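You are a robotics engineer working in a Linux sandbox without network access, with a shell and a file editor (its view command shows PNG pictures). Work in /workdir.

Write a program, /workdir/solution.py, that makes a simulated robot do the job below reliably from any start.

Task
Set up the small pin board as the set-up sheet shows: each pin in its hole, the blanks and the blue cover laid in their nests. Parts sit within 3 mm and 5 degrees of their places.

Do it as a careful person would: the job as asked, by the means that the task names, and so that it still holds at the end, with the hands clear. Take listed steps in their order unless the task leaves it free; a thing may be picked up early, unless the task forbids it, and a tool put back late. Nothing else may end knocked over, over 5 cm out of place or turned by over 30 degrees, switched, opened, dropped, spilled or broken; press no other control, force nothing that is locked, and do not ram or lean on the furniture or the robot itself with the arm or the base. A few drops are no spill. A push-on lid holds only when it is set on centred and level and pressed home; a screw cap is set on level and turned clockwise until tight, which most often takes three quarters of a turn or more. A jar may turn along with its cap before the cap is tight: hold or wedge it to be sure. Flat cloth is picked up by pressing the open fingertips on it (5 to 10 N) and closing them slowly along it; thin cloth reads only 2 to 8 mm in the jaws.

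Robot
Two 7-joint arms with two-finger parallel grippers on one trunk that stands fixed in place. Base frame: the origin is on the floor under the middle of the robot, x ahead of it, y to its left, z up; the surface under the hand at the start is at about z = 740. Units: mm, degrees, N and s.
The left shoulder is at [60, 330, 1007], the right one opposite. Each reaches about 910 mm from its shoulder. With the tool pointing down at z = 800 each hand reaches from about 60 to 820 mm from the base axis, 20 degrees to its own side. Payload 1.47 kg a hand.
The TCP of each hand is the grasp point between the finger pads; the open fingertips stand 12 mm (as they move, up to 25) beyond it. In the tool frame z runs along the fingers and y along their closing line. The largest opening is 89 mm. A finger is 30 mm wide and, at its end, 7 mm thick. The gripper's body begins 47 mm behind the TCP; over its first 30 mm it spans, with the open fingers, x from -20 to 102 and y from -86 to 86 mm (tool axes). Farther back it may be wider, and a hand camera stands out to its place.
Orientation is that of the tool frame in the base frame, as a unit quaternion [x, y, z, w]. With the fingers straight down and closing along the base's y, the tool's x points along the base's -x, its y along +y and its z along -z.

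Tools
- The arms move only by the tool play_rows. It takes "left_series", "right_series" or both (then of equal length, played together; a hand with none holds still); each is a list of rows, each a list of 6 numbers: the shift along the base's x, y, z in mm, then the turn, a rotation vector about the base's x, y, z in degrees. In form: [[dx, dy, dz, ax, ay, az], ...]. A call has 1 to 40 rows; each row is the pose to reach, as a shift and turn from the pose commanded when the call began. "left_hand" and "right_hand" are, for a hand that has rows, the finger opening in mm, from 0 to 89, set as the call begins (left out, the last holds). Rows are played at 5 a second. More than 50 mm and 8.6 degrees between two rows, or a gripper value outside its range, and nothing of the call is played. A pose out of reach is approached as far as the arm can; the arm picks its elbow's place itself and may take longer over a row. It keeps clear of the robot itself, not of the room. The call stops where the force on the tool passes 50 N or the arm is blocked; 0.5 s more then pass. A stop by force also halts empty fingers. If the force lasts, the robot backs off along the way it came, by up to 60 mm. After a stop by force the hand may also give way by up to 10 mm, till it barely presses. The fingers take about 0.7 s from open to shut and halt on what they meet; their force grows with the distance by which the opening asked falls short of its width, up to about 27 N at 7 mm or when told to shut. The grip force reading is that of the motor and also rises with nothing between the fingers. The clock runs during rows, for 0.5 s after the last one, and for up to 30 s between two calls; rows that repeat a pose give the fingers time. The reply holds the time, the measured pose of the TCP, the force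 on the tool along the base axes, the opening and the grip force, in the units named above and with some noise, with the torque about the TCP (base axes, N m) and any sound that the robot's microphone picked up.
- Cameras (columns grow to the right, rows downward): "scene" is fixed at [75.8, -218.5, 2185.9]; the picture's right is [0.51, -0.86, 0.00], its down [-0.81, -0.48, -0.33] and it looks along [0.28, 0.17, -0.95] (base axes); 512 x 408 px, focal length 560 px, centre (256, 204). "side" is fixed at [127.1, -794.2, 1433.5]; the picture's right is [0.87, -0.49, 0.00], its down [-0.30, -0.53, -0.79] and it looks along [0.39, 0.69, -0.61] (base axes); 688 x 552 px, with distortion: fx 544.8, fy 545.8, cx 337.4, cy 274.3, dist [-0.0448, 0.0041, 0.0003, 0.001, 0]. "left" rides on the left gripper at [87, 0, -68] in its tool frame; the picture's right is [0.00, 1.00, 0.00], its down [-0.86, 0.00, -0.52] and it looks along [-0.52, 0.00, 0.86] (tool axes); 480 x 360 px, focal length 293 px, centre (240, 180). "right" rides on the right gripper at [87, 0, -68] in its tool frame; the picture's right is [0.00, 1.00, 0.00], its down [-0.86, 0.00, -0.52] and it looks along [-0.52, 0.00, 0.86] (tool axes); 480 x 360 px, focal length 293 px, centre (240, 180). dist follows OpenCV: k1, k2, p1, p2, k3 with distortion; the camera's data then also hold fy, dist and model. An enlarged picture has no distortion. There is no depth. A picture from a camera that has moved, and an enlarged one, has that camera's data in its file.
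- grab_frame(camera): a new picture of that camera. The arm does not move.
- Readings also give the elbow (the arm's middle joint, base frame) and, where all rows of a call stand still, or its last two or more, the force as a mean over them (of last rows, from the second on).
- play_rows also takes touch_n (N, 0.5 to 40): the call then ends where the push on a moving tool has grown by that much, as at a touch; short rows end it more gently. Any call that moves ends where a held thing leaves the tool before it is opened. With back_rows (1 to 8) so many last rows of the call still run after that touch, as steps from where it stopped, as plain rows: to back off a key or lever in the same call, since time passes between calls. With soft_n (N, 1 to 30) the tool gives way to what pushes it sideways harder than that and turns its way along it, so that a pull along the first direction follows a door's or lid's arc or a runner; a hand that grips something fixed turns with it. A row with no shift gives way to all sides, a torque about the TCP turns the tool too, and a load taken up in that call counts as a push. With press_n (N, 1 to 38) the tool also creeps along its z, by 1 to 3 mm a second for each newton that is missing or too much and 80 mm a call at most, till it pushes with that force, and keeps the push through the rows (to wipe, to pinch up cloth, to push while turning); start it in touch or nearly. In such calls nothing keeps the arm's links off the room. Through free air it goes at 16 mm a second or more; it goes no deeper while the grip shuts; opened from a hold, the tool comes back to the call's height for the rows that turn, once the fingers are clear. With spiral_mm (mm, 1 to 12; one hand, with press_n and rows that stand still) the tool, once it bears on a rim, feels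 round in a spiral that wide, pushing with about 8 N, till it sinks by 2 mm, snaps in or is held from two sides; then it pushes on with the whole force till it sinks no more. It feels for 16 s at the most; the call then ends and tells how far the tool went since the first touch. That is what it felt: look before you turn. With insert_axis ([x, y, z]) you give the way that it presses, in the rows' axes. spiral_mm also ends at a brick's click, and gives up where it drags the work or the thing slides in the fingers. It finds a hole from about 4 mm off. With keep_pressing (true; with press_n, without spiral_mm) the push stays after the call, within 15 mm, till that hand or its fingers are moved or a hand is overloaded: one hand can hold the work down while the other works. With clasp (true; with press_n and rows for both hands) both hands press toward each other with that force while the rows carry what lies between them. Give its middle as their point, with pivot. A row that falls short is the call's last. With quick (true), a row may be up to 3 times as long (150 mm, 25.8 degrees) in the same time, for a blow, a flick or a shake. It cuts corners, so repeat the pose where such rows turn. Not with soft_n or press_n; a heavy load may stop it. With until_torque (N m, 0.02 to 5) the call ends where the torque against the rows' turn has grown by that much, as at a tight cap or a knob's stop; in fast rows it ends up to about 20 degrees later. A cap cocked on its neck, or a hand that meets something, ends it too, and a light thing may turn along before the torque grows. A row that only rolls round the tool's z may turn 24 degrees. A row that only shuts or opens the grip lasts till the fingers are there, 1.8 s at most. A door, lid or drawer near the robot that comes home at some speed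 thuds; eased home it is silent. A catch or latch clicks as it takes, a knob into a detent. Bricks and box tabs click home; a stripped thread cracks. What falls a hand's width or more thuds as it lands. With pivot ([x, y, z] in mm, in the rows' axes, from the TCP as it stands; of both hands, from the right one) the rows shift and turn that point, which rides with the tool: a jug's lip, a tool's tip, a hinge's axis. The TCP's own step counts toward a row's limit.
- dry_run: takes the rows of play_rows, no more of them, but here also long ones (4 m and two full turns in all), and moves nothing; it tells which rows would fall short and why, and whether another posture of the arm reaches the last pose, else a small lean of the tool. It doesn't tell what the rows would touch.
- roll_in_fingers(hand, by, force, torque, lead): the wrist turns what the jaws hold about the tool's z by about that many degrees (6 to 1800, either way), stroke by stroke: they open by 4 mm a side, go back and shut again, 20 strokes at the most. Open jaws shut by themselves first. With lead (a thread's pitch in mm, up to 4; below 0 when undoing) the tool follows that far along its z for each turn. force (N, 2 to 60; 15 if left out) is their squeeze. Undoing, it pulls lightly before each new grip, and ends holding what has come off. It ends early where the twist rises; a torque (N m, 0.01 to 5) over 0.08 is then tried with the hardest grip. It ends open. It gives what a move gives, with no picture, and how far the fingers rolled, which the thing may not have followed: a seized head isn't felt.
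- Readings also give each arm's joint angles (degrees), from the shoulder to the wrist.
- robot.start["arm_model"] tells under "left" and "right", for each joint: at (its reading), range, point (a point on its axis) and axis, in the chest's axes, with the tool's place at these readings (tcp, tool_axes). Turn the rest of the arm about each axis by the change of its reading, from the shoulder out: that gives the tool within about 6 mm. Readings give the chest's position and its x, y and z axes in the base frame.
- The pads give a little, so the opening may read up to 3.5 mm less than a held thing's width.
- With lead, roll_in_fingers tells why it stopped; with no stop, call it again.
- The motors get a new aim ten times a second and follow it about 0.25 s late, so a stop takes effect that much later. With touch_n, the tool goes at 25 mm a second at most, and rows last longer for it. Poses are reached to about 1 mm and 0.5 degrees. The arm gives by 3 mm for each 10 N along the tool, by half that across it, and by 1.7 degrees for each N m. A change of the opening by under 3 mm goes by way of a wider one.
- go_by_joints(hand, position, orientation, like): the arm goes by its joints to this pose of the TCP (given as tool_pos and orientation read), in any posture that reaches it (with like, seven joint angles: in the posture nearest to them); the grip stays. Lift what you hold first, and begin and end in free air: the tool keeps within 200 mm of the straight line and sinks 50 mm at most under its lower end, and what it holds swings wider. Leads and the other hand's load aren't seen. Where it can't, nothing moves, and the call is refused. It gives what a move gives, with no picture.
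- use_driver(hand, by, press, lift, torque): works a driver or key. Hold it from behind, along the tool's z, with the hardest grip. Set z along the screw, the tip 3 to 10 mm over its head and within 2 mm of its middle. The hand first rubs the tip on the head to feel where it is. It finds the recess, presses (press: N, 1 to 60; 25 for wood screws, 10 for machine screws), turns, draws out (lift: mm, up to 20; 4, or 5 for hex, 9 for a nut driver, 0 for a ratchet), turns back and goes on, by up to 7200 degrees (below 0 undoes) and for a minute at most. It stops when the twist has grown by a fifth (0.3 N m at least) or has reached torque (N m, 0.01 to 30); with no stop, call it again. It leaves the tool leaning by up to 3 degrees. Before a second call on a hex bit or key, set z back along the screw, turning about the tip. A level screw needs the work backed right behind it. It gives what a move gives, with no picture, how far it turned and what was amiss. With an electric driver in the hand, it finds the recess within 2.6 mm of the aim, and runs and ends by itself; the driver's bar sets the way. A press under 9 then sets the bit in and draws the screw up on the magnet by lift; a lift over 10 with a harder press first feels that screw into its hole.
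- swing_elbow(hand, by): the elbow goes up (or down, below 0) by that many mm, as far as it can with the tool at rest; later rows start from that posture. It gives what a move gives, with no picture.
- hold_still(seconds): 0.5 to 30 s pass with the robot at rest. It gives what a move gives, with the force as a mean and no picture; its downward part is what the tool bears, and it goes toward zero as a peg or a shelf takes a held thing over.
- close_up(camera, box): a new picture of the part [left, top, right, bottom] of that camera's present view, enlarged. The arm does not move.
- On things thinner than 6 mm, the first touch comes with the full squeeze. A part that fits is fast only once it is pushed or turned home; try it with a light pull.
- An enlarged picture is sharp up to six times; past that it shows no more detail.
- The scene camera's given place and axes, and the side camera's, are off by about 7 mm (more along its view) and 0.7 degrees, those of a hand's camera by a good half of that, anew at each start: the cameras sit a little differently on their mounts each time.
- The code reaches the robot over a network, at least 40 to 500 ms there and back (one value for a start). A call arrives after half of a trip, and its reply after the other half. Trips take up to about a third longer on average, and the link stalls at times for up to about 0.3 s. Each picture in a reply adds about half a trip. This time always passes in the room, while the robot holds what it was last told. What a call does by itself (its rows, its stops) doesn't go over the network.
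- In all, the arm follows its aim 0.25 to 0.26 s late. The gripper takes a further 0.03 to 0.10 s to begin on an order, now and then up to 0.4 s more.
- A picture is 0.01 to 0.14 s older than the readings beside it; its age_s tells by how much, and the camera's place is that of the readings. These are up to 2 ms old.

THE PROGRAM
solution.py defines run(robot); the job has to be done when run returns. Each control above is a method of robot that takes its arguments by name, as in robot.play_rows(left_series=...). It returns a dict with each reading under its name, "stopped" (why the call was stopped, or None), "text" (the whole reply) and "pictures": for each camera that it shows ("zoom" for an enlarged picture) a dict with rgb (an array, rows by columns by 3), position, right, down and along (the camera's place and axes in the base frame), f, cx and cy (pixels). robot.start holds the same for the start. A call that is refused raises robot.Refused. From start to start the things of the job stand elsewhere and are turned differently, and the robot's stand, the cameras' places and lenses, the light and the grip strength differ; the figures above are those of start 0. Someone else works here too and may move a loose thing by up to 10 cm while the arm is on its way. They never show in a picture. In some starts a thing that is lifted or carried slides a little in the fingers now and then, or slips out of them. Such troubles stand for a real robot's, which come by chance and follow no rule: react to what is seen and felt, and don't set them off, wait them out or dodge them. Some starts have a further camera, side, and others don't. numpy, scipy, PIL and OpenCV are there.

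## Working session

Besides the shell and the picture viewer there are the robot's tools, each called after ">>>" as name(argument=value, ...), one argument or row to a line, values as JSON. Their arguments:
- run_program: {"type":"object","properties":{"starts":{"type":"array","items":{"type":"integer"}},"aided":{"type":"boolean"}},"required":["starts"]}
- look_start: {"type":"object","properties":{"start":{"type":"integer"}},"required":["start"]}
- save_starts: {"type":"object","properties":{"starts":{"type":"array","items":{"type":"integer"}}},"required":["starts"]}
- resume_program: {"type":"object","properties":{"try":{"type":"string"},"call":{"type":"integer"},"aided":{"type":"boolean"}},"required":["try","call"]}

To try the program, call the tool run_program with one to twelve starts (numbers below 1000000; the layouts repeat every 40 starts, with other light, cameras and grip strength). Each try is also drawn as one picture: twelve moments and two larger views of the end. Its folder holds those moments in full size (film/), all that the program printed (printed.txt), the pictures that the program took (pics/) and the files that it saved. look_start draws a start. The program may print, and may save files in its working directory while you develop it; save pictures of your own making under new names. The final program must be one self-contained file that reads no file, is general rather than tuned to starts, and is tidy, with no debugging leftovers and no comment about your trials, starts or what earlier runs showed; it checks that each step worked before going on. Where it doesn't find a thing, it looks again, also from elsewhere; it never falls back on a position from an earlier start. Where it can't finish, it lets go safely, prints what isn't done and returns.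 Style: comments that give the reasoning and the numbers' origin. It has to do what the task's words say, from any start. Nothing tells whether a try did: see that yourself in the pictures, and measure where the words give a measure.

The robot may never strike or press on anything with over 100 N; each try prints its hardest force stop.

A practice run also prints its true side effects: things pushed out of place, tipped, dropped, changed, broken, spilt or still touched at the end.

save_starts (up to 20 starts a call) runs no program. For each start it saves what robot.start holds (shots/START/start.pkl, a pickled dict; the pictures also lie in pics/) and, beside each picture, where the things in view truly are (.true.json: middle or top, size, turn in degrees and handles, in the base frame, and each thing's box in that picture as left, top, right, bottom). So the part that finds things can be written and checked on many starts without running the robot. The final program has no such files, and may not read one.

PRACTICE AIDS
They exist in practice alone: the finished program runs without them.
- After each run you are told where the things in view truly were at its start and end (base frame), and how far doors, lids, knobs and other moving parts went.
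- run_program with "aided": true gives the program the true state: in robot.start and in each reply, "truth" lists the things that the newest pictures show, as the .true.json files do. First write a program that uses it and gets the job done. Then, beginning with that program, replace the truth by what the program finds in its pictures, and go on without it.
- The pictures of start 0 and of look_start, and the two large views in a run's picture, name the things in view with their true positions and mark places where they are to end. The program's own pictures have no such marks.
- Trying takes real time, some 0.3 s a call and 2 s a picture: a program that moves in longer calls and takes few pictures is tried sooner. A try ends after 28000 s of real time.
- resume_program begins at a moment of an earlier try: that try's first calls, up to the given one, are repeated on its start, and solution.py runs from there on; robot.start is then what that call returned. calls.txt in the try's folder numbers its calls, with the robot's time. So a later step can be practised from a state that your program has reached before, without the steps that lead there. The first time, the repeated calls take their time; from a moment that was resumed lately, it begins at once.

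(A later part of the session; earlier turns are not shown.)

```bash
cd /workdir && cat src/10_base.py src/20_view.py src/30_board.py src/40_shapes.py
```

```text
"""Set up the small pin board as its set-up sheet shows.

The board's grid of holes serves as the ruler: it calibrates both hand cameras.
Every part is then found by matching its known outline to the edges in several
pictures, is looked at again just before it is gripped, is measured in the
fingers before it is set down, and is checked where it lies.

Units are mm, degrees and N, in the robot's base frame unless said otherwise.
"""
from contextlib import suppress
from dataclasses import dataclass
from functools import cached_property, lru_cache, partial
from itertools import islice, product

import cv2
import numpy as np
from scipy.ndimage import maximum_filter
from scipy.optimize import least_squares
from scipy.spatial.transform import Rotation

# ---------------------------------------------------------------------------
# The job
# ---------------------------------------------------------------------------

# Heights and sizes of the bench and its parts, measured on them.
TABLE_Z, BOARD_Z = 740.0, 760.0                  # the pin block and the blanks' ribs are as high as the board
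PITCH, COLUMNS, ROWS = 32.0, "ABCDEFGHIJK", 7
PIN_LENGTH, PIN_RADIUS = 63.0, 8.0
SPIGOT_LENGTH, SPIGOT_RADIUS = 14.0, 5.0         # the narrow end, which goes in the hole
SEAT_Z = BOARD_Z - SPIGOT_LENGTH                 # the tip of a pin that is home
SAFE_Z = 828.0                                   # 19 mm over the seated pins, the tallest things
PAD_HALF_WIDTH = 15.3

UP = np.array([0.0, 0.0, 1.0])


class Failed(Exception):
    """A step did not work out: why, and which things are not as they seemed."""

    def __init__(self, why, *mistaken):
        super().__init__(why)
        self.mistaken = mistaken


# ---------------------------------------------------------------------------
# Geometry
# ---------------------------------------------------------------------------

def unit(v):
    return v / np.maximum(np.linalg.norm(v, axis=-1, keepdims=True), 1e-9)


def wrap(angle, period=360.0):
    return (angle + period / 2) % period - period / 2


def bearing(v):
    return float(np.degrees(np.arctan2(v[1], v[0])))


def heading(angle):
    return np.array([np.cos(np.radians(angle)), np.sin(np.radians(angle)), 0.0])


def turn(rotvec):
    return Rotation.from_rotvec(rotvec, degrees=True).as_matrix()


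def turn_of(matrix):
    return Rotation.from_matrix(matrix).as_rotvec(degrees=True)


def swing(a, b):
    """Rotation vector of the shortest turn from direction a to direction b."""
    normal = np.cross(a, b)
    return unit(normal) * np.degrees(np.arctan2(np.linalg.norm(normal), a @ b))


@dataclass(frozen=True, eq=False)
class Pose:
    """A frame: its origin p and its axes, the columns of R."""
    p: np.ndarray
    R: np.ndarray

    @staticmethod
    def flat(x, y, z, yaw=0.0):
        return Pose(np.array([x, y, z], float), turn(UP * yaw))

    def __matmul__(self, other):
        return Pose(self.out(other.p), self.R @ other.R)

    def inverse(self):
        return Pose(-self.p @ self.R, self.R.T)

    def out(self, points):
        return np.asarray(points, float) @ self.R.T + self.p

    def into(self, points):
        return (np.asarray(points, float) - self.p) @ self.R

    def shifted(self, by):
        return Pose(self.p + by, self.R)

    @property
    def axis(self):
        return self.R[:, 2]

    @property
    def yaw(self):
        return bearing(self.R[:, 0])

    @property
    def tilt(self):
        return float(np.degrees(np.arccos(np.clip(self.axis[2], -1, 1))))


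def pointing_down(yaw, lean=0.0):
    """Tool axes with the camera on the side 'yaw' and the fingers leaning to that side."""
    return turn(UP * yaw) @ np.diag([1.0, -1.0, -1.0]) @ turn([0.0, lean, 0.0])


def hole_on_board(name):
    """A hole such as 'B7' in the board's frame: x from A to K, y from 1 to 7, 0 in the middle."""
    return PITCH * np.array([COLUMNS.index(name[0]) - len(COLUMNS) // 2,
                             int(name[1]) - 1 - ROWS // 2, 0.0])


HOLES = {f"{c}{r}": hole_on_board(f"{c}{r}") for c in COLUMNS for r in range(1, ROWS + 1)}


def tip_reach(opening):
    """How far the fingertips stand beyond the TCP; they move on an arc (measured by touch)."""
    return float(np.interp(opening, [0, 16, 30, 40, 48, 56, 70, 80, 89],
                           [24.8, 25.3, 24.9, 24.1, 23.1, 21.8, 18.6, 15.5, 12.0]))


@lru_cache
def finger_boxes(opening):
    """Both fingers as boxes (low corner, high corner) in the tool frame, from their outline."""
    y, z = opening / 2, tip_reach(opening)
    one = np.array([[(-PAD_HALF_WIDTH, y, z - 40), (PAD_HALF_WIDTH, y + 7, z)],
                    [(-9, y, z - 43), (9, y + 14, z - 7)],                # the pad's backing
                    [(-14, y + 3, z - 70), (14, y + 24, z - 40)],         # knuckle
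                    [(-14, y + 24, z - 75), (14, y + 38, z - 50)],        # links, which flare out
                    [(-10, y + 38, z - 90), (10, y + 52, z - 58)]])
    return np.concatenate([one, np.sort(one * [1, -1, 1], axis=1)])


def corners(box):
    return np.array(list(product(*np.transpose(box))))


# ---------------------------------------------------------------------------
# Pictures
# ---------------------------------------------------------------------------

MATERIALS = ("steel", "blue", "colourless")
FAINT_EDGE = 4.0        # grey levels per pixel; about the grain of the cameras


class View:
    """A hand camera's picture, placed by the tool's pose and the arm's camera mount."""

    def __init__(self, picture, arm):
        self.rgb, self.f = picture["rgb"], picture["f"]
        # The camera data count from a pixel's corner, arrays from its middle.
        self.centre = np.array([picture["cx"], picture["cy"]]) - 0.5
        self.arm, self.tool, self.opening = arm, arm.pose, arm.opening

    @property
    def camera(self):
        return self.tool @ self.arm.mount

    def project(self, points):
        q = self.camera.into(points)
        return self.f * q[..., :2] / np.maximum(q[..., 2:], 1.0) + self.centre

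    def on_level(self, pixels, z):
        camera = self.camera
        rays = np.c_[(pixels - self.centre) / self.f, np.ones(len(pixels))] @ camera.R.T
        return camera.p + rays * (z - camera.p[2]) / np.minimum(rays[:, 2:], -1e-3)

    def pixels_per_mm(self, point):
        return self.f / max(self.camera.into(point)[2], 1.0)

    @cached_property
    def colours(self):
        return contrast_colours(self.rgb)

    @cached_property
    def materials(self):
        # Glare is white whatever the tint, so all colours are cut off at the same level.
        return material_map(np.minimum(self.rgb / self.arm.cast, 255 / self.arm.cast.max()))

    def shows(self, points):
        return sample(self.clear, self.project(points)) > 0.99

    @cached_property
    def clear(self):
        """1 where the picture shows the room, 0 where the fingers hide it."""
        mask = np.ones(self.rgb.shape[:2], np.float32)
        for low, high in finger_boxes(self.opening):
            box = corners([low - 0.5, high + 0.5])
            hull = cv2.convexHull(self.project(self.tool.out(box)).round().astype(np.int32))
            cv2.fillConvexPoly(mask, hull, 0.0)
        return mask


def sample(image, pixels):
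    """Interpolated image values at an array of pixel positions; 0 outside the picture."""
    flat = np.clip(pixels, -9, 9999).astype(np.float32).reshape(-1, 2)
    # remap takes two-dimensional maps with sides under 32768.
    padded = np.pad(flat, ((0, 256 - len(flat) % 256), (0, 0))).reshape(-1, 256, 2)
    values = cv2.remap(image, padded, None, cv2.INTER_LINEAR)
    return values.reshape(-1, *image.shape[2:])[:len(flat)].reshape(pixels.shape[:-1] + image.shape[2:])


def contrast_colours(rgb):
    """Brightness and two colour differences. Grey steel can be as bright as the green mat,
    so colour has to count toward an edge."""
    mix = np.float32([[0.33, 0.34, 0.33], [-1.2, 1.2, 0.0], [0.0, -0.7, 0.7]])
    return cv2.GaussianBlur(cv2.transform(rgb.astype(np.float32), mix), None, 0.7)


def ramp(value, zero, one):
    return np.clip((value - zero) / (one - zero), 0, 1)


def material_map(rgb):
    """For each pixel, from 0 to 1, how well it passes for each of MATERIALS.

    Only colour ratios and loose limits on brightness are used, as the exposure varies.
    """
    r, g, b = cv2.split(cv2.GaussianBlur(rgb.astype(np.float32), None, 0.8) + 8)
    green, blue, light = np.log(g * g / (r * b)) / 2, np.log(b / r), (r + g + b) / 3
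    neutral = ramp(green, 0.15, 0.08) * ramp(blue, 0.35, 0.2)    # the mat's green is 0.17
    glare = ramp(light, 190, 225)
    return cv2.merge([neutral * ramp(light, 35, 65), np.maximum(ramp(blue, 0.2, 0.4), glare / 2), neutral])


# ---------------------------------------------------------------------------
# The board, and the hand cameras' calibration on it
# ---------------------------------------------------------------------------

BORE_Z = BOARD_Z - 1.8      # a hole turns black below its chamfer


def hole_spots(view):
    """Pixel positions of the black spots that have the size of a hole (10 mm) at board height."""
    fine = 3
    grey = cv2.cvtColor(view.rgb, cv2.COLOR_RGB2GRAY)
    # Sheen changes the plate from dark to white, so black is judged against the surroundings.
    around = cv2.resize(cv2.medianBlur(grey, 35), None, fx=fine, fy=fine)
    grey = cv2.resize(grey, None, fx=fine, fy=fine, interpolation=cv2.INTER_CUBIC)
    _, _, stats, middles = cv2.connectedComponentsWithStats((grey < 0.4 * around).astype(np.uint8))
    pixels = (middles + 0.5) / fine - 0.5
    camera = view.camera
    height = camera.p[2] - BORE_Z
    seen = camera.into(view.on_level(pixels, BORE_Z))
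    area = stats[:, cv2.CC_STAT_AREA] * (seen[:, 2] / view.f / fine) ** 2 * seen[:, 2] / height
    steep = np.linalg.norm(seen, axis=1) < 1.45 * height     # within 46 degrees of straight down
    return pixels[(area > 35) & (area < 130) & steep & (sample(view.clear, pixels) > 0.99)]


def find_board(view):
    """The board's pose from one picture of all of it, or None. Row 1 faces the robot."""
    spots = view.on_level(hole_spots(view), BORE_Z)[:, :2]
    if len(spots) < len(HOLES) / 2:
        return None

    def phases(lattice):
        yaw, pitch = lattice
        return np.exp(2j * np.pi * spots @ turn(UP * yaw)[:2, :2] / pitch).sum(axis=0)

    # Before its calibration the camera may misjudge the scale by a few per cent.
    yaw, pitch = max(product(np.arange(-135, -45, 0.5), PITCH * np.arange(0.93, 1.07, 0.005)),
                     key=lambda lattice: np.abs(phases(lattice)).sum())
    axes, offset = turn(UP * yaw)[:2, :2], np.angle(phases((yaw, pitch))) / (2 * np.pi)
    steps = spots @ axes / pitch - offset
    nodes = np.unique(steps.round()[np.abs(steps - steps.round()).max(axis=1) < 0.12], axis=0)
    middles = np.median(steps, axis=0).round() + list(product(range(-5, 6), repeat=2))
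    inside = (np.abs(middles[:, None] - nodes) <= [len(COLUMNS) // 2, ROWS // 2]).all(axis=2).sum(axis=1)
    # The window of 11 by 7 holes must fit clearly better than one shifted by a row or column.
    if len(nodes) < len(HOLES) / 2 or np.sort(inside)[-1] < np.sort(inside)[-2] + 3:
        return None
    return Pose.flat(*axes @ (middles[inside.argmax()] + offset) * pitch, BOARD_Z, yaw)


def calibrate(views, board):
    """Fit the board's pose and the camera mounts to the holes seen; returns the board.

    The mounts are given to some 4 mm only, while a pin needs about 1 mm. Pictures with the hand
    turned different ways tell a mount's error from the board's place.
    """
    arms = list(dict.fromkeys(view.arm for view in views))
    bores = np.array(list(HOLES.values())) + UP * (BORE_Z - BOARD_Z)
    spots = [hole_spots(view) for view in views]

    def apply(x):
        for arm, error in zip(arms, x[3:].reshape(-1, 6)):
            arm.mount = arm.given_mount @ Pose(error[:3], turn(error[3:] / 10))     # a tenth of a degree is like a mm
        return Pose.flat(x[0], x[1], BOARD_Z, x[2])

    def misfit(x, pairs):
        places = apply(x).out(bores)
        return np.concatenate([(view.project(places[index]) - pixels).ravel()
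                               for view, index, pixels in pairs] + [0.05 * x[3:]])

    # A spot more than half a pitch off would be taken for the next hole. So the fit begins where
    # the first guess errs least: in the middle of the pictures, with the hand turned little.
    x = np.r_[board.p[:2], board.yaw, np.zeros(6 * len(arms))]
    for most_yaw, most_pixels, most_mm in ((50, 100, 16), (50, 300, 10), (180, 300, 8), (180, 300, 2)):
        places, pairs = apply(x).out(bores), []
        for view, pixels in zip(views, spots):
            gaps = np.linalg.norm(view.on_level(pixels, BORE_Z)[:, None] - places, axis=2)
            near = (gaps.min(axis=1) < most_mm) & (np.linalg.norm(pixels - view.centre, axis=1) < most_pixels)
            if abs(view.tool.yaw) < most_yaw:
                pairs.append((view, gaps.argmin(axis=1)[near], pixels[near]))
        fit = least_squares(misfit, x, args=(pairs,), loss="soft_l1", f_scale=0.4)
        x = fit.x
    # Each picture with the hand turned shows some 40 holes, and a good fit leaves 0.15 pixels.
    if np.median(np.abs(fit.fun)) > 0.6 or any(len(index) < 15 for view, index, _ in pairs if abs(view.tool.yaw) > 40):
        raise Failed("the holes seen do not fit the board")
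    return apply(x)


def colour_cast(views, board):
    """A camera's tint, as factors on red, green and blue: the board's plate is a plain grey."""
    plate = board.out(np.array(list(HOLES.values())) * 0.8 + [PITCH / 2, PITCH / 2, 0])
    seen = np.concatenate([sample(view.rgb, view.project(plate[view.shows(plate)])) for view in views]) + 1.0
    return np.median(seen / seen.mean(axis=1, keepdims=True), axis=0)


# ---------------------------------------------------------------------------
# Shapes of the things, from measuring them
# ---------------------------------------------------------------------------

def trace(line, step):
    """Evenly spread points on a chain of straight pieces, and its direction at each."""
    line = np.asarray(line, float)
    run = np.r_[0, np.cumsum(np.linalg.norm(np.diff(line, axis=0), axis=1))]
    at = np.linspace(0, run[-1], max(int(run[-1] / step), 8) + 1)
    ends = np.column_stack([np.interp(at, run, column) for column in line.T])
    return (ends[1:] + ends[:-1]) / 2, unit(np.diff(ends, axis=0))


def joined(traces):
    return tuple(np.concatenate(each) for each in zip(*traces))


def rounded(length, width, radius, x=0.0, y=0.0):
    """A closed rectangle with round corners; slots and circles are its limiting cases."""
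    ring = [[x, y, 0] + np.sign(heading(quarter + 45)) * [length / 2 - radius, width / 2 - radius, 0]
            + radius * heading(quarter + angle)
            for quarter in range(0, 360, 90) for angle in range(0, 91, 10)]
    return np.array(ring + ring[:1])


def circle(diameter, x=0.0, y=0.0):
    return rounded(diameter, diameter, diameter / 2, x, y)


def lattice(length, width, step):
    xs, ys = (np.linspace(-side / 2, side / 2, int(side / step) + 2) for side in (length, width))
    return np.array(list(product(xs, ys, [0.0])))


def outside(excess):
    """Distance to a box or cylinder, below 0 inside, from how far points exceed each half size."""
    return np.linalg.norm(np.maximum(excess, 0), axis=-1) + np.minimum(excess.max(axis=-1), 0)


class Plate:
    """A flat thing. Its frame is in the middle of its top face, with x along its length."""

    long_axis = heading(0)

    def __init__(self, name, size, material="colourless", cutouts=(), rim=None):
        self.name, self.material = name, MATERIALS.index(material)
        self.length, self.width, self.height = size
        self.symmetry = 180 if rim is None else 360
        rim = rounded(self.length, self.width, 3) if rim is None else rim
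        self.outline = joined(trace(line, 2.5) for line in (rim, *cutouts))
        self.skin = lattice(self.length - 12, self.width - 12, 12)
        self.hull = np.concatenate([trace(rim, 6)[0] - UP * z for z in (0, self.height)])

    def edges(self, eye):
        return self.outline

    def distance(self, points):
        half = np.array([self.length, self.width, self.height]) / 2
        return outside(np.abs(points + UP * half[2]) - half)


class Pin:
    """A nest pin. Its frame is in its middle, with z from the spigot to the domed head."""

    name, material, width, long_axis = "pin", MATERIALS.index("steel"), 2 * PIN_RADIUS, UP
    top, shoulder, tip = PIN_LENGTH / 2, SPIGOT_LENGTH - PIN_LENGTH / 2, -PIN_LENGTH / 2
    # Profiles as (radius, z) from the bottom up.
    spigot = [(0, tip), (4.3, tip), (SPIGOT_RADIUS, tip + 0.7), (SPIGOT_RADIUS, shoulder)]
    body = [(0, shoulder), (PIN_RADIUS, shoulder), (PIN_RADIUS, top - 5), (7.0, top - 2.4), (4.7, top), (0, top)]
    face = trace(circle(9.4) + UP * top, 1.8)
    skin = np.outer(np.linspace(shoulder + 7, top - 8, 21), UP)
    rings = spigot + body + [(PIN_RADIUS, z) for z in range(-12, 24, 5)]
    hull = np.array([radius * heading(angle) + UP * z for radius, z in rings for angle in range(0, 360, 30) if radius])

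    def edges(self, eye):
        """The outline as seen from eye: where the turned surface faces away from it."""
        def outline(profile):
            """The faces of the profile turn away at some angle round the axis; arcs link these."""
            line = []
            for (r0, z0), (r1, z1) in zip(profile, profile[1:]):
                cosine = (r0 + (r1 - r0) / max(z1 - z0, 1e-6) * (eye[2] - z0)) / (np.hypot(*eye[:2]) + 1e-6)
                angle = np.arccos(np.clip(cosine, -1, 1))
                line += [(r0, a, z0) for a in np.linspace(line[-1][1] if line else angle, angle, 7) if r0]
                line += [(r1, angle, z1)] if r1 else []
            r, a, z = np.transpose(line)
            toward = np.arctan2(eye[1], eye[0])
            return joined(trace(np.c_[r * np.cos(toward + side * a), r * np.sin(toward + side * a), z], 1.8)
                          for side in (1, -1))

        lines = [outline(self.spigot), outline(self.body)]
        if eye[2] > self.top + 0.4 * np.hypot(*eye[:2]):
            lines.append(self.face)
        points, directions = joined(lines)
        # Pieces in the plane through eye and axis only link arcs; the body may hide the spigot.
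        across = unit(np.cross(UP, eye))
        shown = (np.abs(points @ across) > 1.0) | (np.abs(directions @ across) > 0.9)
        if eye[2] > self.shoulder + 1:
            rays = eye - points
            passing = points + rays * (self.shoulder - points[:, 2:]) / np.maximum(rays[:, 2:], 1.0)
            shown &= (points[:, 2] > self.shoulder - 0.01) | (np.hypot(*passing.T[:2]) > PIN_RADIUS)
        return points[shown], directions[shown]

    def distance(self, points):
        r, z = np.hypot(points[..., 0], points[..., 1]), points[..., 2]
        return np.minimum(*(outside(np.stack([r - radius, z - self.top, bottom - z], axis=-1))
                            for radius, bottom in ((PIN_RADIUS, self.shoulder), (SPIGOT_RADIUS, self.tip))))


PIN = Pin()
STRIP = Plate("strip blank", (120, 48, 2), "steel", [circle(5.8, x, y) for x in (-50, 50) for y in (-14, 14)])
NOTCHED = Plate("notched blank", (104, 48, 2), "steel", [rounded(48, 6, 3, -9)],
                rim=np.r_[rounded(104, 48, 3)[:30], [[32, -24, 0], [52, -4, 0], [52, 21, 0]]])
PIERCED = Plate("pierced blank", (128, 48, 2), "steel",
                [circle(17.6, x) for x in (-48, 48)] + [rounded(44, 4, 2, 0, y) for y in (-10, 10)])
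COVER = Plate("blue cover", (110, 48, 18), "blue", [rounded(4, 24, 0.5, x) for x in (-9, 0, 9)])
PARTS = (STRIP, NOTCHED, PIERCED, COVER)

# What stays where it is, and must not be hit.
BOARD = Plate("pin board", (384, 256, 20))
BLOCK = Plate("pin block", (186, 140, 20), cutouts=[circle(11, x, y) for x in (-69, -23, 23, 69) for y in (-46, 0, 46)])
RIB = Plate("rib under a blank", (100, 22, 20))
SHEET = Plate("sheet", (430, 310, 500))      # taken as solid behind, where its stand is
SHEET_SLOPE = 62.0


@dataclass(eq=False)
class Thing:
    shape: object
    pose: Pose
    merit: float = 1.0      # how well it was seen
    moves: int = 0          # how often it has been handled

    @property
    def hull(self):
        return self.pose.out(self.shape.hull)

    def distance(self, points):
        return self.shape.distance(self.pose.into(points))


def clearance(points, things):
    """The least distance from the points to the table and the things."""
    return min([points[:, 2].min() - TABLE_Z] + [thing.distance(points).min() for thing in things])
```

```bash
cd /workdir && cat src/50_find.py src/60_arm.py
```

```text
# ---------------------------------------------------------------------------
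# Finding things: a coarse search in plan view, then a fit of the outline
# ---------------------------------------------------------------------------

# How far a fit may stray from its first guess: mm along x, y, z, then degrees about them.
FREE = (10, 10, 10, 20, 20, 20)
LEVEL = (10, 10, 0, 0, 0, 20)
# Likeness: chance edges seldom give over 0.4, a thing in plain view gives 0.55 to 0.95.
DOUBTFUL, LIKELY, SURE = 0.4, 0.5, 0.64


def seen_edges(view, shape, pose):
    """The outline points that a view shows, with the directions along and across the edge."""
    eye = view.camera.p
    points, along = shape.edges(pose.into(eye))
    points, along = pose.out(points), along @ pose.R.T
    rays = unit(points - eye)
    across = np.cross(along, rays)
    share = np.linalg.norm(across, axis=1)       # a foreshortened piece counts for less
    keep = view.shows(points)
    if shape is PIN and pose.tilt < 8 and abs(pose.p[2] + PIN.tip - SEAT_Z) < 3:
        keep &= points[:, 2] > pose.p[2] + PIN.shoulder - 1      # the spigot is in a hole
    return points[keep], unit(np.cross(rays, across))[keep], unit(across)[keep], share[keep]


def fit(views, shape, pose, play=FREE, axes=np.eye(3), spans=(4, 3, 2, 1.5, 1)):
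    """Move a shape's pose until its outline lies on the edges in the views.

    play is counted along and about the given axes. spans are the distances to look for an edge
    in each round.
    """
    freedom = np.kron(np.eye(2), axes) * np.r_[play[:3], np.radians(play[3:])]
    used = np.zeros(6)
    for span in spans:
        rows, gaps, weights = [], [], []
        for view in views:
            points, along, across, share = seen_edges(view, shape, pose)
            if len(points) < 8:
                continue
            pixel = 1 / view.pixels_per_mm(pose.p)
            steps = np.linspace(-1, 1, 25) * max(span, 1.8 * pixel)
            comb = (points[:, None, None] + steps[:, None, None] * across[:, None, None]
                    + np.array([-0.5, 0.5])[:, None] * along[:, None, None])
            profile = sample(view.colours, view.project(comb)).mean(axis=2)
            slope = np.linalg.norm(np.gradient(profile, steps / pixel, axis=1), axis=2)
            slope *= view.shows(comb[:, :, 0])
            # Take the crest that is strongest, with a preference for near ones.
            before, here, after = slope[:, :-2], slope[:, 1:-1], slope[:, 2:]
            merit = (np.sqrt(here) * (here >= before) * (here >= after) * (before * after > 0)
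                     * np.exp(-(steps[1:-1] / steps[-1]) ** 2))
            best = np.arange(len(points)), merit.argmax(axis=1)
            nudge = (after - before)[best] / np.maximum(2 * (2 * here - before - after)[best], 1e-6)
            gaps.append(steps[1:-1][best[1]] + np.clip(nudge, -1, 1) * (steps[1] - steps[0]))
            strength = merit[best] ** 4 / (merit[best] ** 4 + FAINT_EDGE ** 2)
            weights.append(share * strength / (0.3 + pixel) ** 2)
            rows.append(np.c_[across, np.cross(points - pose.p, across)] @ freedom)
        if not rows:
            break
        rows, gaps, weights = (np.concatenate(each) for each in (rows, gaps, weights))
        step = np.zeros(6)
        for outlier in span * np.array([1.0, 0.5, 0.3, 0.25]):
            trusted = rows.T * weights / (1 + ((gaps - rows @ step) / outlier) ** 2) ** 2
            step = np.linalg.solve(trusted @ rows + np.eye(6), trusted @ gaps - used)
        used += step
        change = freedom @ step
        pose = Pose(pose.p + change[:3], turn(np.degrees(change[3:])) @ pose.R)
    return pose


def gleam(view, axis):
    """The share of a lying pin, given as points on its axis, whose back is brighter than both flanks."""
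    side = unit(np.cross(axis[-1] - axis[0], axis[0] - view.camera.p))
    grey = sample(view.colours, view.project(axis + np.reshape([-7.3, -2.5, 0, 2.5, 7.3], (5, 1, 1)) * side))[..., 0] + 5
    return ramp(grey[1:4].max(axis=0) / grey[[0, 4]].max(axis=0), 0.95, 1.25).mean()


def likeness(views, shape, pose):
    """From 0 to 1: how much of the outline lies on edges, round a plain surface of the right colour."""
    total = weight = 0.0
    for view in views:
        points, along, across, share = seen_edges(view, shape, pose)
        skin = pose.out(shape.skin)
        skin = skin[view.shows(skin)]
        if len(points) < 8 or len(skin) < 3:
            continue
        pixel = max(1 / view.pixels_per_mm(pose.p), 0.4)

        def contrast(direction, at):
            one, other = (sample(view.colours, view.project(at + s * pixel * direction)) for s in (1, -1))
            return np.sum((one - other) ** 2, axis=1) / 4

        on, beside = contrast(across, points), contrast(along, points)
        # Shading runs along a pin too: the edge must also stand out from one of its sides.
        beside += np.minimum(*(contrast(across, points + s * pixel * across) for s in (2.5, -2.5)))
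        sharp = on / (on + 2 * beside + (FAINT_EDGE / 2) ** 2)
        # Any stripe has the two long sides, so the ends have to show as well.
        lengthwise = (along @ pose.R @ shape.long_axis) ** 2
        edge = np.sqrt(np.prod([np.average(sharp, weights=share * part + 1e-3)
                                for part in (lengthwise, 1 - lengthwise)]))
        # Steel mirrors the green mat in places, so colour counts by its root only.
        colour = np.sqrt(sample(view.materials, view.project(skin))[:, shape.material].mean())
        plain = np.mean(1 / (1 + contrast(pose.R @ shape.long_axis, skin) / (2 * FAINT_EDGE) ** 2))
        lying_pin = shape is PIN and pose.tilt > 70
        total += share.sum() * edge * colour * plain * (gleam(view, skin) if lying_pin else 1)
        weight += share.sum()
    return total / weight if weight else 0.0


class PlanView:
    """The views laid over each other on one level. Only what is at that height lines up."""

    CELL = 1.5      # mm; about a pixel of the pictures taken from high up
    low, high = np.array([130.0, -760.0]), np.array([930.0, 700.0])     # the table, as far as the arms reach

    def __init__(self, views, z):
        self.z, size = z, tuple(((self.high - self.low) / self.CELL).astype(int))
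        to_base = np.array([[self.CELL, 0, self.low[0]], [0, self.CELL, self.low[1]], [0, 0, z]])
        layers, count = np.zeros((*size[::-1], 2 + len(MATERIALS)), np.float32), np.zeros(size[::-1], np.float32)
        xs, ys = (self.low[i] + self.CELL * np.arange(size[i]) for i in (0, 1))
        for view in views:
            camera = view.camera
            lens = np.array([[view.f, 0, view.centre[0]], [0, view.f, view.centre[1]], [0, 0, 1]])
            mapping = lens @ camera.R.T @ (to_base - np.outer(camera.p, UP))

            def lay(image):
                return cv2.warpPerspective(image, mapping, size, flags=cv2.INTER_LINEAR | cv2.WARP_INVERSE_MAP)

            steep = np.hypot(xs - camera.p[0], ys[:, None] - camera.p[1]) < 1.2 * (camera.p[2] - z)
            shown = (cv2.erode(lay(view.clear), np.ones((5, 5))) > 0.99) & steep
            if not shown.any():
                continue
            sharpness = self.CELL * view.f / (camera.p[2] - z)
            colours = lay(cv2.GaussianBlur(view.colours, None, 0.4 * sharpness))
            dx, dy = (cv2.Sobel(colours, -1, *order, scale=1 / 8)[shown] for order in ((1, 0), (0, 1)))
            xx, yy, xy = (dx * dx).sum(axis=1), (dy * dy).sum(axis=1), (dx * dy).sum(axis=1)
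            # With its angle doubled, an edge reads the same whichever side is the brighter.
            edges = np.c_[xx - yy, 2 * xy] / (xx + yy + FAINT_EDGE ** 2)[:, None]
            layers[shown] += np.c_[edges, lay(view.materials)[shown]]
            count += shown
        self.layers = cv2.split(layers / np.maximum(count[..., None], 1.3))       # one view alone proves little

    def spread(self, layer, points, values):
        """For each cell, the mean of a layer times values over the points laid round that cell."""
        cells = (points[:, :2] / self.CELL).round().astype(int)
        half = np.abs(cells).max(axis=0)
        kernel = np.zeros(2 * half[::-1] + 1, np.float32)
        np.add.at(kernel, tuple((cells + half).T[::-1]), values / len(points))
        return cv2.filter2D(self.layers[layer], -1, kernel, borderType=cv2.BORDER_CONSTANT)

    def match(self, outline, skin, material, yaws, bare=None):
        """The places where a flat pattern fits, best first, as (score, pose).

        skin are points that show the material, bare points that must not.
        """
        best, best_yaw = np.zeros_like(self.layers[0]), np.zeros_like(self.layers[0])
        for yaw in yaws:
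            axes = turn(UP * yaw).T
            points, (x, y, _) = outline[0] @ axes, (outline[1] @ axes).T
            score = self.spread(0, points, y * y - x * x) + self.spread(1, points, -2 * x * y)
            score *= self.spread(2 + material, skin @ axes, 1.0) ** 2
            if bare is not None:
                score *= 1 - self.spread(2 + material, bare @ axes, 1.0)
            best_yaw[score > best] = yaw
            best = np.maximum(best, score)
        peaks = np.argwhere((best == maximum_filter(best, 9)) & (best > 0.1))
        for cell in sorted(map(tuple, peaks), key=lambda cell: -best[cell]):
            yield float(best[cell]), Pose.flat(*self.low + self.CELL * np.array(cell[::-1]), self.z, best_yaw[cell])


def pin_pose(middle, axis):
    """A pin's roll does not show; its frame is taken with y level, the way the fingers close on it."""
    tilt = np.degrees(np.arccos(np.clip(axis[2], -1, 1)))
    return Pose(middle, turn(UP * bearing(axis)) @ turn([0, tilt, 0]) if tilt > 8 else np.eye(3))


def rest(shape, pose):
    """The nearby pose in which the shape rests squarely on a level surface, or None.

    The heights of these surfaces are known better than a camera can tell them.
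    """
    surfaces = np.array([TABLE_Z, BOARD_Z])
    if shape is not PIN:
        heights, square, slant = surfaces + shape.height, Pose.flat(*pose.p, pose.yaw), 6
    elif pose.tilt < 45:
        heights, square, slant = np.r_[surfaces, SEAT_Z] - PIN.tip, pin_pose(pose.p, UP), 8
    else:
        heights, square = surfaces + PIN_RADIUS, pin_pose(pose.p, heading(bearing(pose.axis)))
        slant = 6 if pose.p[2] < BOARD_Z else 2.5       # higher up, it may rest on its spigot
    step = min(heights - pose.p[2], key=abs)
    if abs(step) < 2.8 and abs(square.tilt - pose.tilt) < slant:
        return square.shifted(UP * step)
    return None


def best_of(views, shape, poses):
    return max((Thing(shape, pose, likeness(views, shape, pose)) for pose in poses), key=lambda thing: thing.merit)


def showing(views, shape, pose):
    return [view for view in views if view.shows(pose.out(shape.skin)).any()]


def settle(views, shape, guess):
    """Fit a shape that rests at a known height. Edges side by side can trap a fit, so it has several starts."""
    starts = [guess, *(guess.shifted(4.5 * turn(UP * angle) @ guess.R[:, 1]) for angle in range(0, 360, 90)),
              *(Pose(guess.p, turn(UP * angle) @ guess.R) for angle in (6, -6))]
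    views = showing(views, shape, guess)
    return best_of(views, shape, [fit(views, shape, start, LEVEL, spans=(3, 2, 1.5, 1)) for start in starts])


def locate(views, shape, *guesses):
    """Fit a shape in views from several places, starting from each guess; returns the best fit."""
    def fitted(guess):
        pose = fit(views, shape, guess)
        resting = rest(shape, pose)
        if resting:
            return fit(views, shape, resting, LEVEL, spans=(2, 1))
        return pin_pose(pose.p, pose.axis) if shape is PIN else pose

    views = showing(views, shape, guesses[0])
    return best_of(views, shape, map(fitted, guesses))


def relocate(views, thing):
    """A tilted thing is blurred in plan view, so its first fit may be a false one: hop out of it."""
    for _ in range(4):
        p, R = thing.pose.p, thing.pose.R
        ways = np.r_[R.T, -R.T]
        hop = locate(views, thing.shape, *[Pose(p + 9 * way, R) for way in ways],
                     *[Pose(p, turn(14 * way) @ R) for way in ways[[0, 1, 3, 4]]])
        if hop.merit < thing.merit + 0.02:
            break
        thing = hop
    return thing


def patterns(shape):
    """The ways a shape can lie, likeliest first, as (height, lines, skin, yaws, poses in the pattern)."""
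    def tilted(z, *rotvecs):
        return [Pose(UP * z, turn(sign * np.array(rotvec))) for rotvec in rotvecs for sign in (1, -1)]

    if shape is PIN:
        # Standing, a pin shows a ring where its dome begins.
        ring = PIN_LENGTH - 5
        head = trace(circle(PIN.width), 1.5), lattice(8, 8, 3), [0], [Pose.flat(0, 0, PIN.top - ring)]
        # Lying, its flanks mirror the ground and hardly show, but the gleam on its back does, 5 mm
        # over its axis. Lines across, beyond its ends, count against stripes that run on.
        flank = np.array([(0.94 * z, 0.6 * r, 0) for r, z in PIN.spigot + PIN.body[1:]])
        lines = [flank, flank * [1, -1, 1], [(-39, -8, 0), (-39, 8, 0)], [(39, -8, 0), (39, 8, 0)]]
        back = joined(trace(line, 1.5) for line in lines), lattice(40, 8, 3), range(0, 360, 10)
        return [(TABLE_Z + ring, *head), (SEAT_Z + ring, *head), (BOARD_Z + ring, *head),
                (TABLE_Z + PIN_RADIUS + 5, *back, tilted(-5, (0, 90, 0))),
                (BOARD_Z + PIN_RADIUS + 5, *back, tilted(-5, (0, 90, 0), (0, 55, 0))),
                (BOARD_Z + 3, *back, tilted(-5, (0, 65, 0), (0, 115, 0)))]
    flat = shape.outline, shape.skin, range(0, shape.symmetry, 4)
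    surfaces = (TABLE_Z, BOARD_Z) if shape.height > 10 else (BOARD_Z, TABLE_Z)
    return ([(z + shape.height, *flat, [Pose.flat(0, 0, 0)]) for z in surfaces]
            + [(z + shape.height + 11, *flat, tilted(0, (20, 0, 0), (0, 12, 0))) for z in surfaces])


def on_a_sheet(points, things):
    """Whether what seems to be at these points is rather a sheet's edge, or a drawing on it.

    Near the table the margin is narrow, as a pin may have rolled right up to the sheet.
    """
    margin = np.minimum(0.7 * (points[..., 2] - TABLE_Z), 20)
    return any((thing.distance(points) < margin).any() for thing in things if thing.shape is SHEET)


def plausible(thing, others):
    """Whether a thing can be where it seems to be, among the others."""
    skin, hull = thing.pose.out(thing.shape.skin), thing.hull
    parts = [other for other in others if other.shape in PARTS]
    if on_a_sheet(skin, others):
        return False
    if thing.shape is not PIN:
        # Parts may lie across each other, but one that coincides with another is that one seen twice.
        return clearance(skin, others) > -2 and all(np.mean(part.distance(skin) < 6) < 0.8 for part in parts)
    # A pin is not seen through a part, and it is borne on both sides of its middle.
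    hidden = any(clearance(thing.pose.p + UP * np.c_[0:40], [part]) < 0 for part in parts)
    borne = np.min([hull[:, 2] - TABLE_Z] + [other.distance(hull) for other in others], axis=0) < 3.5
    levers = (hull[borne] - thing.pose.p) @ heading(bearing(thing.pose.axis))
    return not hidden and clearance(skin, others) > 5 and borne.any() and levers.min() < 9 and levers.max() > -9


def search(views, shape, count, known, errors=()):
    """Find up to count things of a shape, besides the known things.

    errors are earlier sightings that came to nothing; the same again is believed less each time.
    """
    found, sightings = [], []

    def belief(thing):
        repeats = sum(error.shape is shape and error.distance(thing.pose.p) < 3 for error in errors)
        # The steel between the pierced blank's slots is as wide as a pin, and passes for one.
        on_a_part = shape is PIN and any(part.distance(thing.pose.p) < 20 for part in known if part.shape is PIERCED)
        return 0.9 ** repeats * (0.8 if on_a_part and thing.pose.tilt > 8 else 1)

    def accept(least_merit):
        for thing in sorted(sightings, key=lambda thing: -thing.merit):
            if thing.merit > least_merit and len(found) < count and plausible(thing, known + found):
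                found.append(thing)

    for z, outline, skin, yaws, poses in patterns(shape):
        if len(found) == count:
            break
        places = ((score, place) for score, place in PlanView(views, z).match(outline, skin, shape.material, yaws)
                  if clearance(place.p[None], known + found) > (6.5 if shape is PIN else 1) and not on_a_sheet(place.p, known))
        for score, place in islice(places, count - len(found) + 8):
            guesses = [place @ pose for pose in poses]
            fits = [locate(views, shape, *guesses)]
            if len(poses) > 2 and DOUBTFUL < fits[0].merit:
                fits = [relocate(views, fits[0])]
            if len(poses) > 1 and DOUBTFUL < score:
                fits += [settle(views, shape, guess) for guess in guesses if rest(shape, guess)]
            sightings += [Thing(shape, thing.pose, np.sqrt(thing.merit * score) * belief(thing)) for thing in fits]
        accept(SURE)
    accept(DOUBTFUL if shape is PIN else LIKELY)
    return found


def find_sheets(views, board):
    """The set-up sheet and the step card, from the straight edges on which they stand behind the board."""
    half = SHEET.length / 2
    foot, strip = trace([(-half, 0, 0), (half, 0, 0)], 3), lattice(SHEET.length, 14, 6)
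    face = Pose(np.zeros(3), turn([SHEET_SLOPE, 0, 0])) @ Pose.flat(0, SHEET.width / 2, 0)
    feet = []
    for score, pose in PlanView(views, TABLE_Z).match(foot, strip + [0, 10, 0], SHEET.material,
                                                      np.arange(-125, -54, 1.0), bare=strip - [0, 12, 0]):
        if score > 0.2 and pose.p[0] > board.p[0] and all(np.linalg.norm(pose.p - other.p) > 1.8 * half for other in feet):
            feet.append(pose)
    return [Thing(SHEET, pose @ face) for pose in feet]


# ---------------------------------------------------------------------------
# Arms
# ---------------------------------------------------------------------------

@lru_cache
def hand_points(opening):
    """Points all over the hand, in the tool frame. Where they are sparse, the boxes are 5 mm oversize."""
    def surface(box, step):
        low, high = np.array(box, float)
        points = np.array(list(product(*(np.linspace(a, b, int((b - a) / step) + 2) for a, b in zip(low, high)))))
        return points[((points == low) | (points == high)).any(axis=1)]

    rest_of_hand = [[(-25, -53, -60), (25, 53, -42)],           # palm
                    [(-43, -53, -165), (43, 53, -72)],          # body
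                    [(-67, -30, -160), (-43, 30, -100)],        # cable box
                    [(43, -25, -110), (107, 25, -52)],          # camera
                    [(-52, -52, -300), (52, 52, -165)]]         # flange and wrist
    return np.concatenate([surface(box, 4.5 if box[1, 2] > 0 else 8) for box in finger_boxes(opening)]
                          + [surface(box, 14) for box in rest_of_hand])


class Arm:
    """One arm: its readings, its camera and its moves, all in absolute poses."""

    ROW_MM, ROW_DEGREES, MAX_ROWS = 40.0, 7.5, 38       # under play_rows' 50 mm, 8.6 degrees, 40
    PARKED_JOINTS = [-40, -15, 0, 117, 0, 78, 0]        # elbow up, and far from all limits

    def __init__(self, robot, name, readings):
        self.robot, self.name, self.readings = robot, name, readings
        self.side = 1 if name == "left" else -1
        self.shoulder = np.add(readings["chest position"], readings["arm_model"][name]["point"][0])
        picture = readings["pictures"][name]
        axes = np.column_stack([picture["right"], picture["down"], picture["along"]])
        self.given_mount = self.pose.inverse() @ Pose(picture["position"], turn(turn_of(axes)))
        self.mount, self.cast = self.given_mount, np.ones(3)
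        self.load = None        # what it holds, as a thing in the tool's frame

    def reading(self, key):
        return self.readings[f"{self.name}_{key}"]

    @property
    def pose(self):
        return Pose(np.array(self.reading("tool_pos"), float),
                    Rotation.from_quat(self.reading("orientation")).as_matrix())

    @property
    def opening(self):
        return self.reading("opening")

    def holds(self, shape):
        return shape.width - 4.5 < self.opening < shape.width + 2.5      # the pads give up to 3.5

    def look(self, points=None):
        """A picture; with points, one enlarged to take just them in."""
        if points is None:
            return View(self.robot.grab_frame(camera=self.name)["pictures"][self.name], self)
        whole = View(self.robot.start["pictures"][self.name], self)
        size = np.array(whole.rgb.shape[1::-1])
        pixels = np.clip(whole.project(points), 0, size)
        half = size / 2 * np.clip(((np.ptp(pixels, axis=0) + 60) / size).max(), 1 / 3, 1)
        middle = np.clip((pixels.min(axis=0) + pixels.max(axis=0)) / 2, half, size - half)
        box = np.r_[middle - half, middle + half].round().astype(int).tolist()
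        return View(self.robot.close_up(camera=self.name, box=box)["pictures"]["zoom"], self)

    def wrist_angles(self, pose):
        """A pose's lean (a rotation vector), and its yaw counted the way the last joint can go.

        That joint is in mid-range with the camera facing away from the shoulder, and ends 175
        degrees to either side. Returns (lean, outward direction, yaw from there).
        """
        lean = swing(-UP, pose.axis)
        outward = bearing(pose.p - 247 * pose.axis - self.shoulder)
        return lean, outward, wrap(bearing(turn(-lean) @ pose.R[:, 0]) - outward)

    def strain(self, pose):
        """0 for a pose in easy reach, rising to about 3 at the arm's limits, infinite beyond.

        From the arm's model: the wrist joint is 247 mm behind the TCP and 76 mm off the tool's
        axis, and upper arm and forearm are 649 mm long together.
        """
        behind = pose.p - 247 * pose.axis
        normal = np.cross(UP, behind - self.shoulder)
        wrist = behind + 76 * unit(np.cross(normal, pose.axis))
        reach = np.linalg.norm(wrist - self.shoulder)
        twist = abs(self.wrist_angles(pose)[2])
        if not (np.linalg.norm(normal) > 170 and reach < 644 and twist < 165 and wrist[2] > SAFE_Z + 45):
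            return np.inf
        return 3 * (ramp(reach, 570, 644) ** 2 + ramp(reach, 240, 100) ** 2 + ramp(twist, 60, 165) ** 2)

    def path(self, goals, pace=1.0):
        """Poses one row apart, on straight lines from here through the goals."""
        poses = []
        for a, b in zip([self.pose, *goals], goals):
            (lean_a, *yaw_a), (lean_b, *yaw_b) = self.wrist_angles(a), self.wrist_angles(b)

            def between(t):
                return Pose(a.p + t * (b.p - a.p), turn(lean_a + t * (lean_b - lean_a))
                            @ pointing_down((1 - t) * sum(yaw_a) + t * sum(yaw_b)))

            rate = max(np.linalg.norm(turn_of(between(t + 0.1).R @ between(t).R.T)) / 0.1
                       for t in (0.0, 0.45, 0.9))
            rows = max(np.linalg.norm(b.p - a.p) / self.ROW_MM, rate / self.ROW_DEGREES) / pace
            poses += [between(t) for t in np.linspace(0, 1, int(rows) + 2)[1:]]
        return poses

    def series(self, poses):
        # Rows count from the measured pose, so each call also takes out the last one's error.
        now = self.pose
        return {f"{self.name}_series":
                [np.r_[pose.p - now.p, turn_of(pose.R @ now.R.T)].tolist() for pose in poses]}

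    def can_follow(self, goals):
        pace = 2.0
        while len(poses := self.path(goals, pace)) > self.MAX_ROWS:
            pace *= 1.3
        return "fall short" not in self.robot.dry_run(**self.series(poses))["text"]

    def play(self, poses, opening=None, **options):
        """One play_rows call; returns why it was stopped, or None."""
        if opening is not None:
            options[f"{self.name}_hand"] = float(opening)
        reply = self.robot.play_rows(**self.series(poses), **options)
        self.readings.update(reply)
        if self.load and not self.holds(self.load.shape):
            lost, self.load = self.load, None
            raise Failed(f"the {lost.shape.name} slipped out of the fingers")
        return reply["stopped"]

    def move(self, *goals, pace=1.0, opening=None):
        """Go through free air; a stop on the way is a failure."""
        poses = self.path(goals, pace) + [goals[-1]]
        for first in range(0, len(poses), self.MAX_ROWS):
            # A further call begins where the last should have ended, so no step gets too long.
            stopped = self.play(poses[max(first - 1, 0):first + self.MAX_ROWS], None if first else opening)
            if stopped:
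                raise Failed(stopped)
        if np.linalg.norm(self.pose.p - goals[-1].p) > 20:
            raise Failed(f"the {self.name} arm fell short")

    def align(self, goal, within=0.5):
        """Short moves are the precise ones (about 0.3 mm), so close in on a pose in several."""
        for _ in range(8):
            miss = self.pose.p - goal.p
            if max(np.linalg.norm(miss * [1, 1, 0.4]), np.linalg.norm(turn_of(self.pose.R @ goal.R.T))) < within:
                break
            if np.linalg.norm(self.reading("wrist_force")) > 8:
                raise Failed(f"the {self.name} hand touches something")
            # Part of a small miss is scatter that the next move draws anew; to undo it all would overshoot.
            self.move(goal.shifted(0.3 * np.clip(miss, -1, 1)), pace=0.5)

    def lower(self, goal):
        """Go down among the things: gently, and in stretches short enough to keep the line."""
        for left in np.arange(0, self.pose.p[2] - goal.p[2] - 3, 22)[::-1]:
            stopped = self.play(self.path([goal.shifted(UP * left)], pace=0.2), touch_n=6)
            if stopped and self.pose.p[2] > goal.p[2] + 3:
                raise Failed(f"on the way down, {stopped}")

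    def press(self, force, depth, roll=(0, 0, 0), **options):
        """Creep straight down till the tool bears on something, which is due within depth."""
        # It creeps about 2 mm a second for each newton, and there are 5 rows a second.
        rows = min(int((depth + 2) / (0.4 * force)) + 3, self.MAX_ROWS)
        pose = Pose(self.pose.p, turn(roll) @ self.pose.R)
        self.play([pose] * rows, press_n=force, insert_axis=[0, 0, -1], **options)

    def bear_evenly(self, depth):
        """Set both fingertips on a surface. A degree of roll lifts one by half a blank's thickness,
        and only the torque tells that: 8 N on one finger give about 0.3 N m."""
        self.press(8, depth)
        about = unit(np.cross(UP, self.pose.R[:, 1]))
        for _ in range(5):
            torque = about @ self.reading("ft_torque")
            if abs(torque) < 0.09:
                break
            self.press(8, 2, roll=4 * torque * about)

    def set_fingers(self, opening):
        self.load = None
        self.play([self.pose] * 3, opening)

    def grip(self, thing, pose_in_hand):
        self.set_fingers(0)
        if not self.holds(thing.shape):
            raise Failed(f"the fingers missed the {thing.shape.name}", thing)
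        self.load = Thing(thing.shape, pose_in_hand)

    @property
    def parked(self):
        """A pose high up on the arm's own side."""
        return Pose(self.shoulder + 400 * heading(40 * self.side) + 50 * UP, pointing_down(40 * self.side))

    def unwind(self):
        """Turn the last joint half way to mid-range. Near its ends, the pose does not tell which it is at."""
        angle = -self.side * self.reading("joint angles")[-1] / 2
        self.play([Pose(self.pose.p, turn(UP * part) @ self.pose.R) for part in np.linspace(0, angle, 13)])

    def straighten(self):
        """Undo any drift of the elbow. The tool may swing wide meanwhile, so this is done when parked."""
        with suppress(self.robot.Refused):      # the posture it has will serve, too
            self.readings.update(self.robot.go_by_joints(
                hand=self.name, position=self.parked.p.tolist(), like=self.PARKED_JOINTS,
                orientation=Rotation.from_matrix(self.parked.R).as_quat().tolist()))
```

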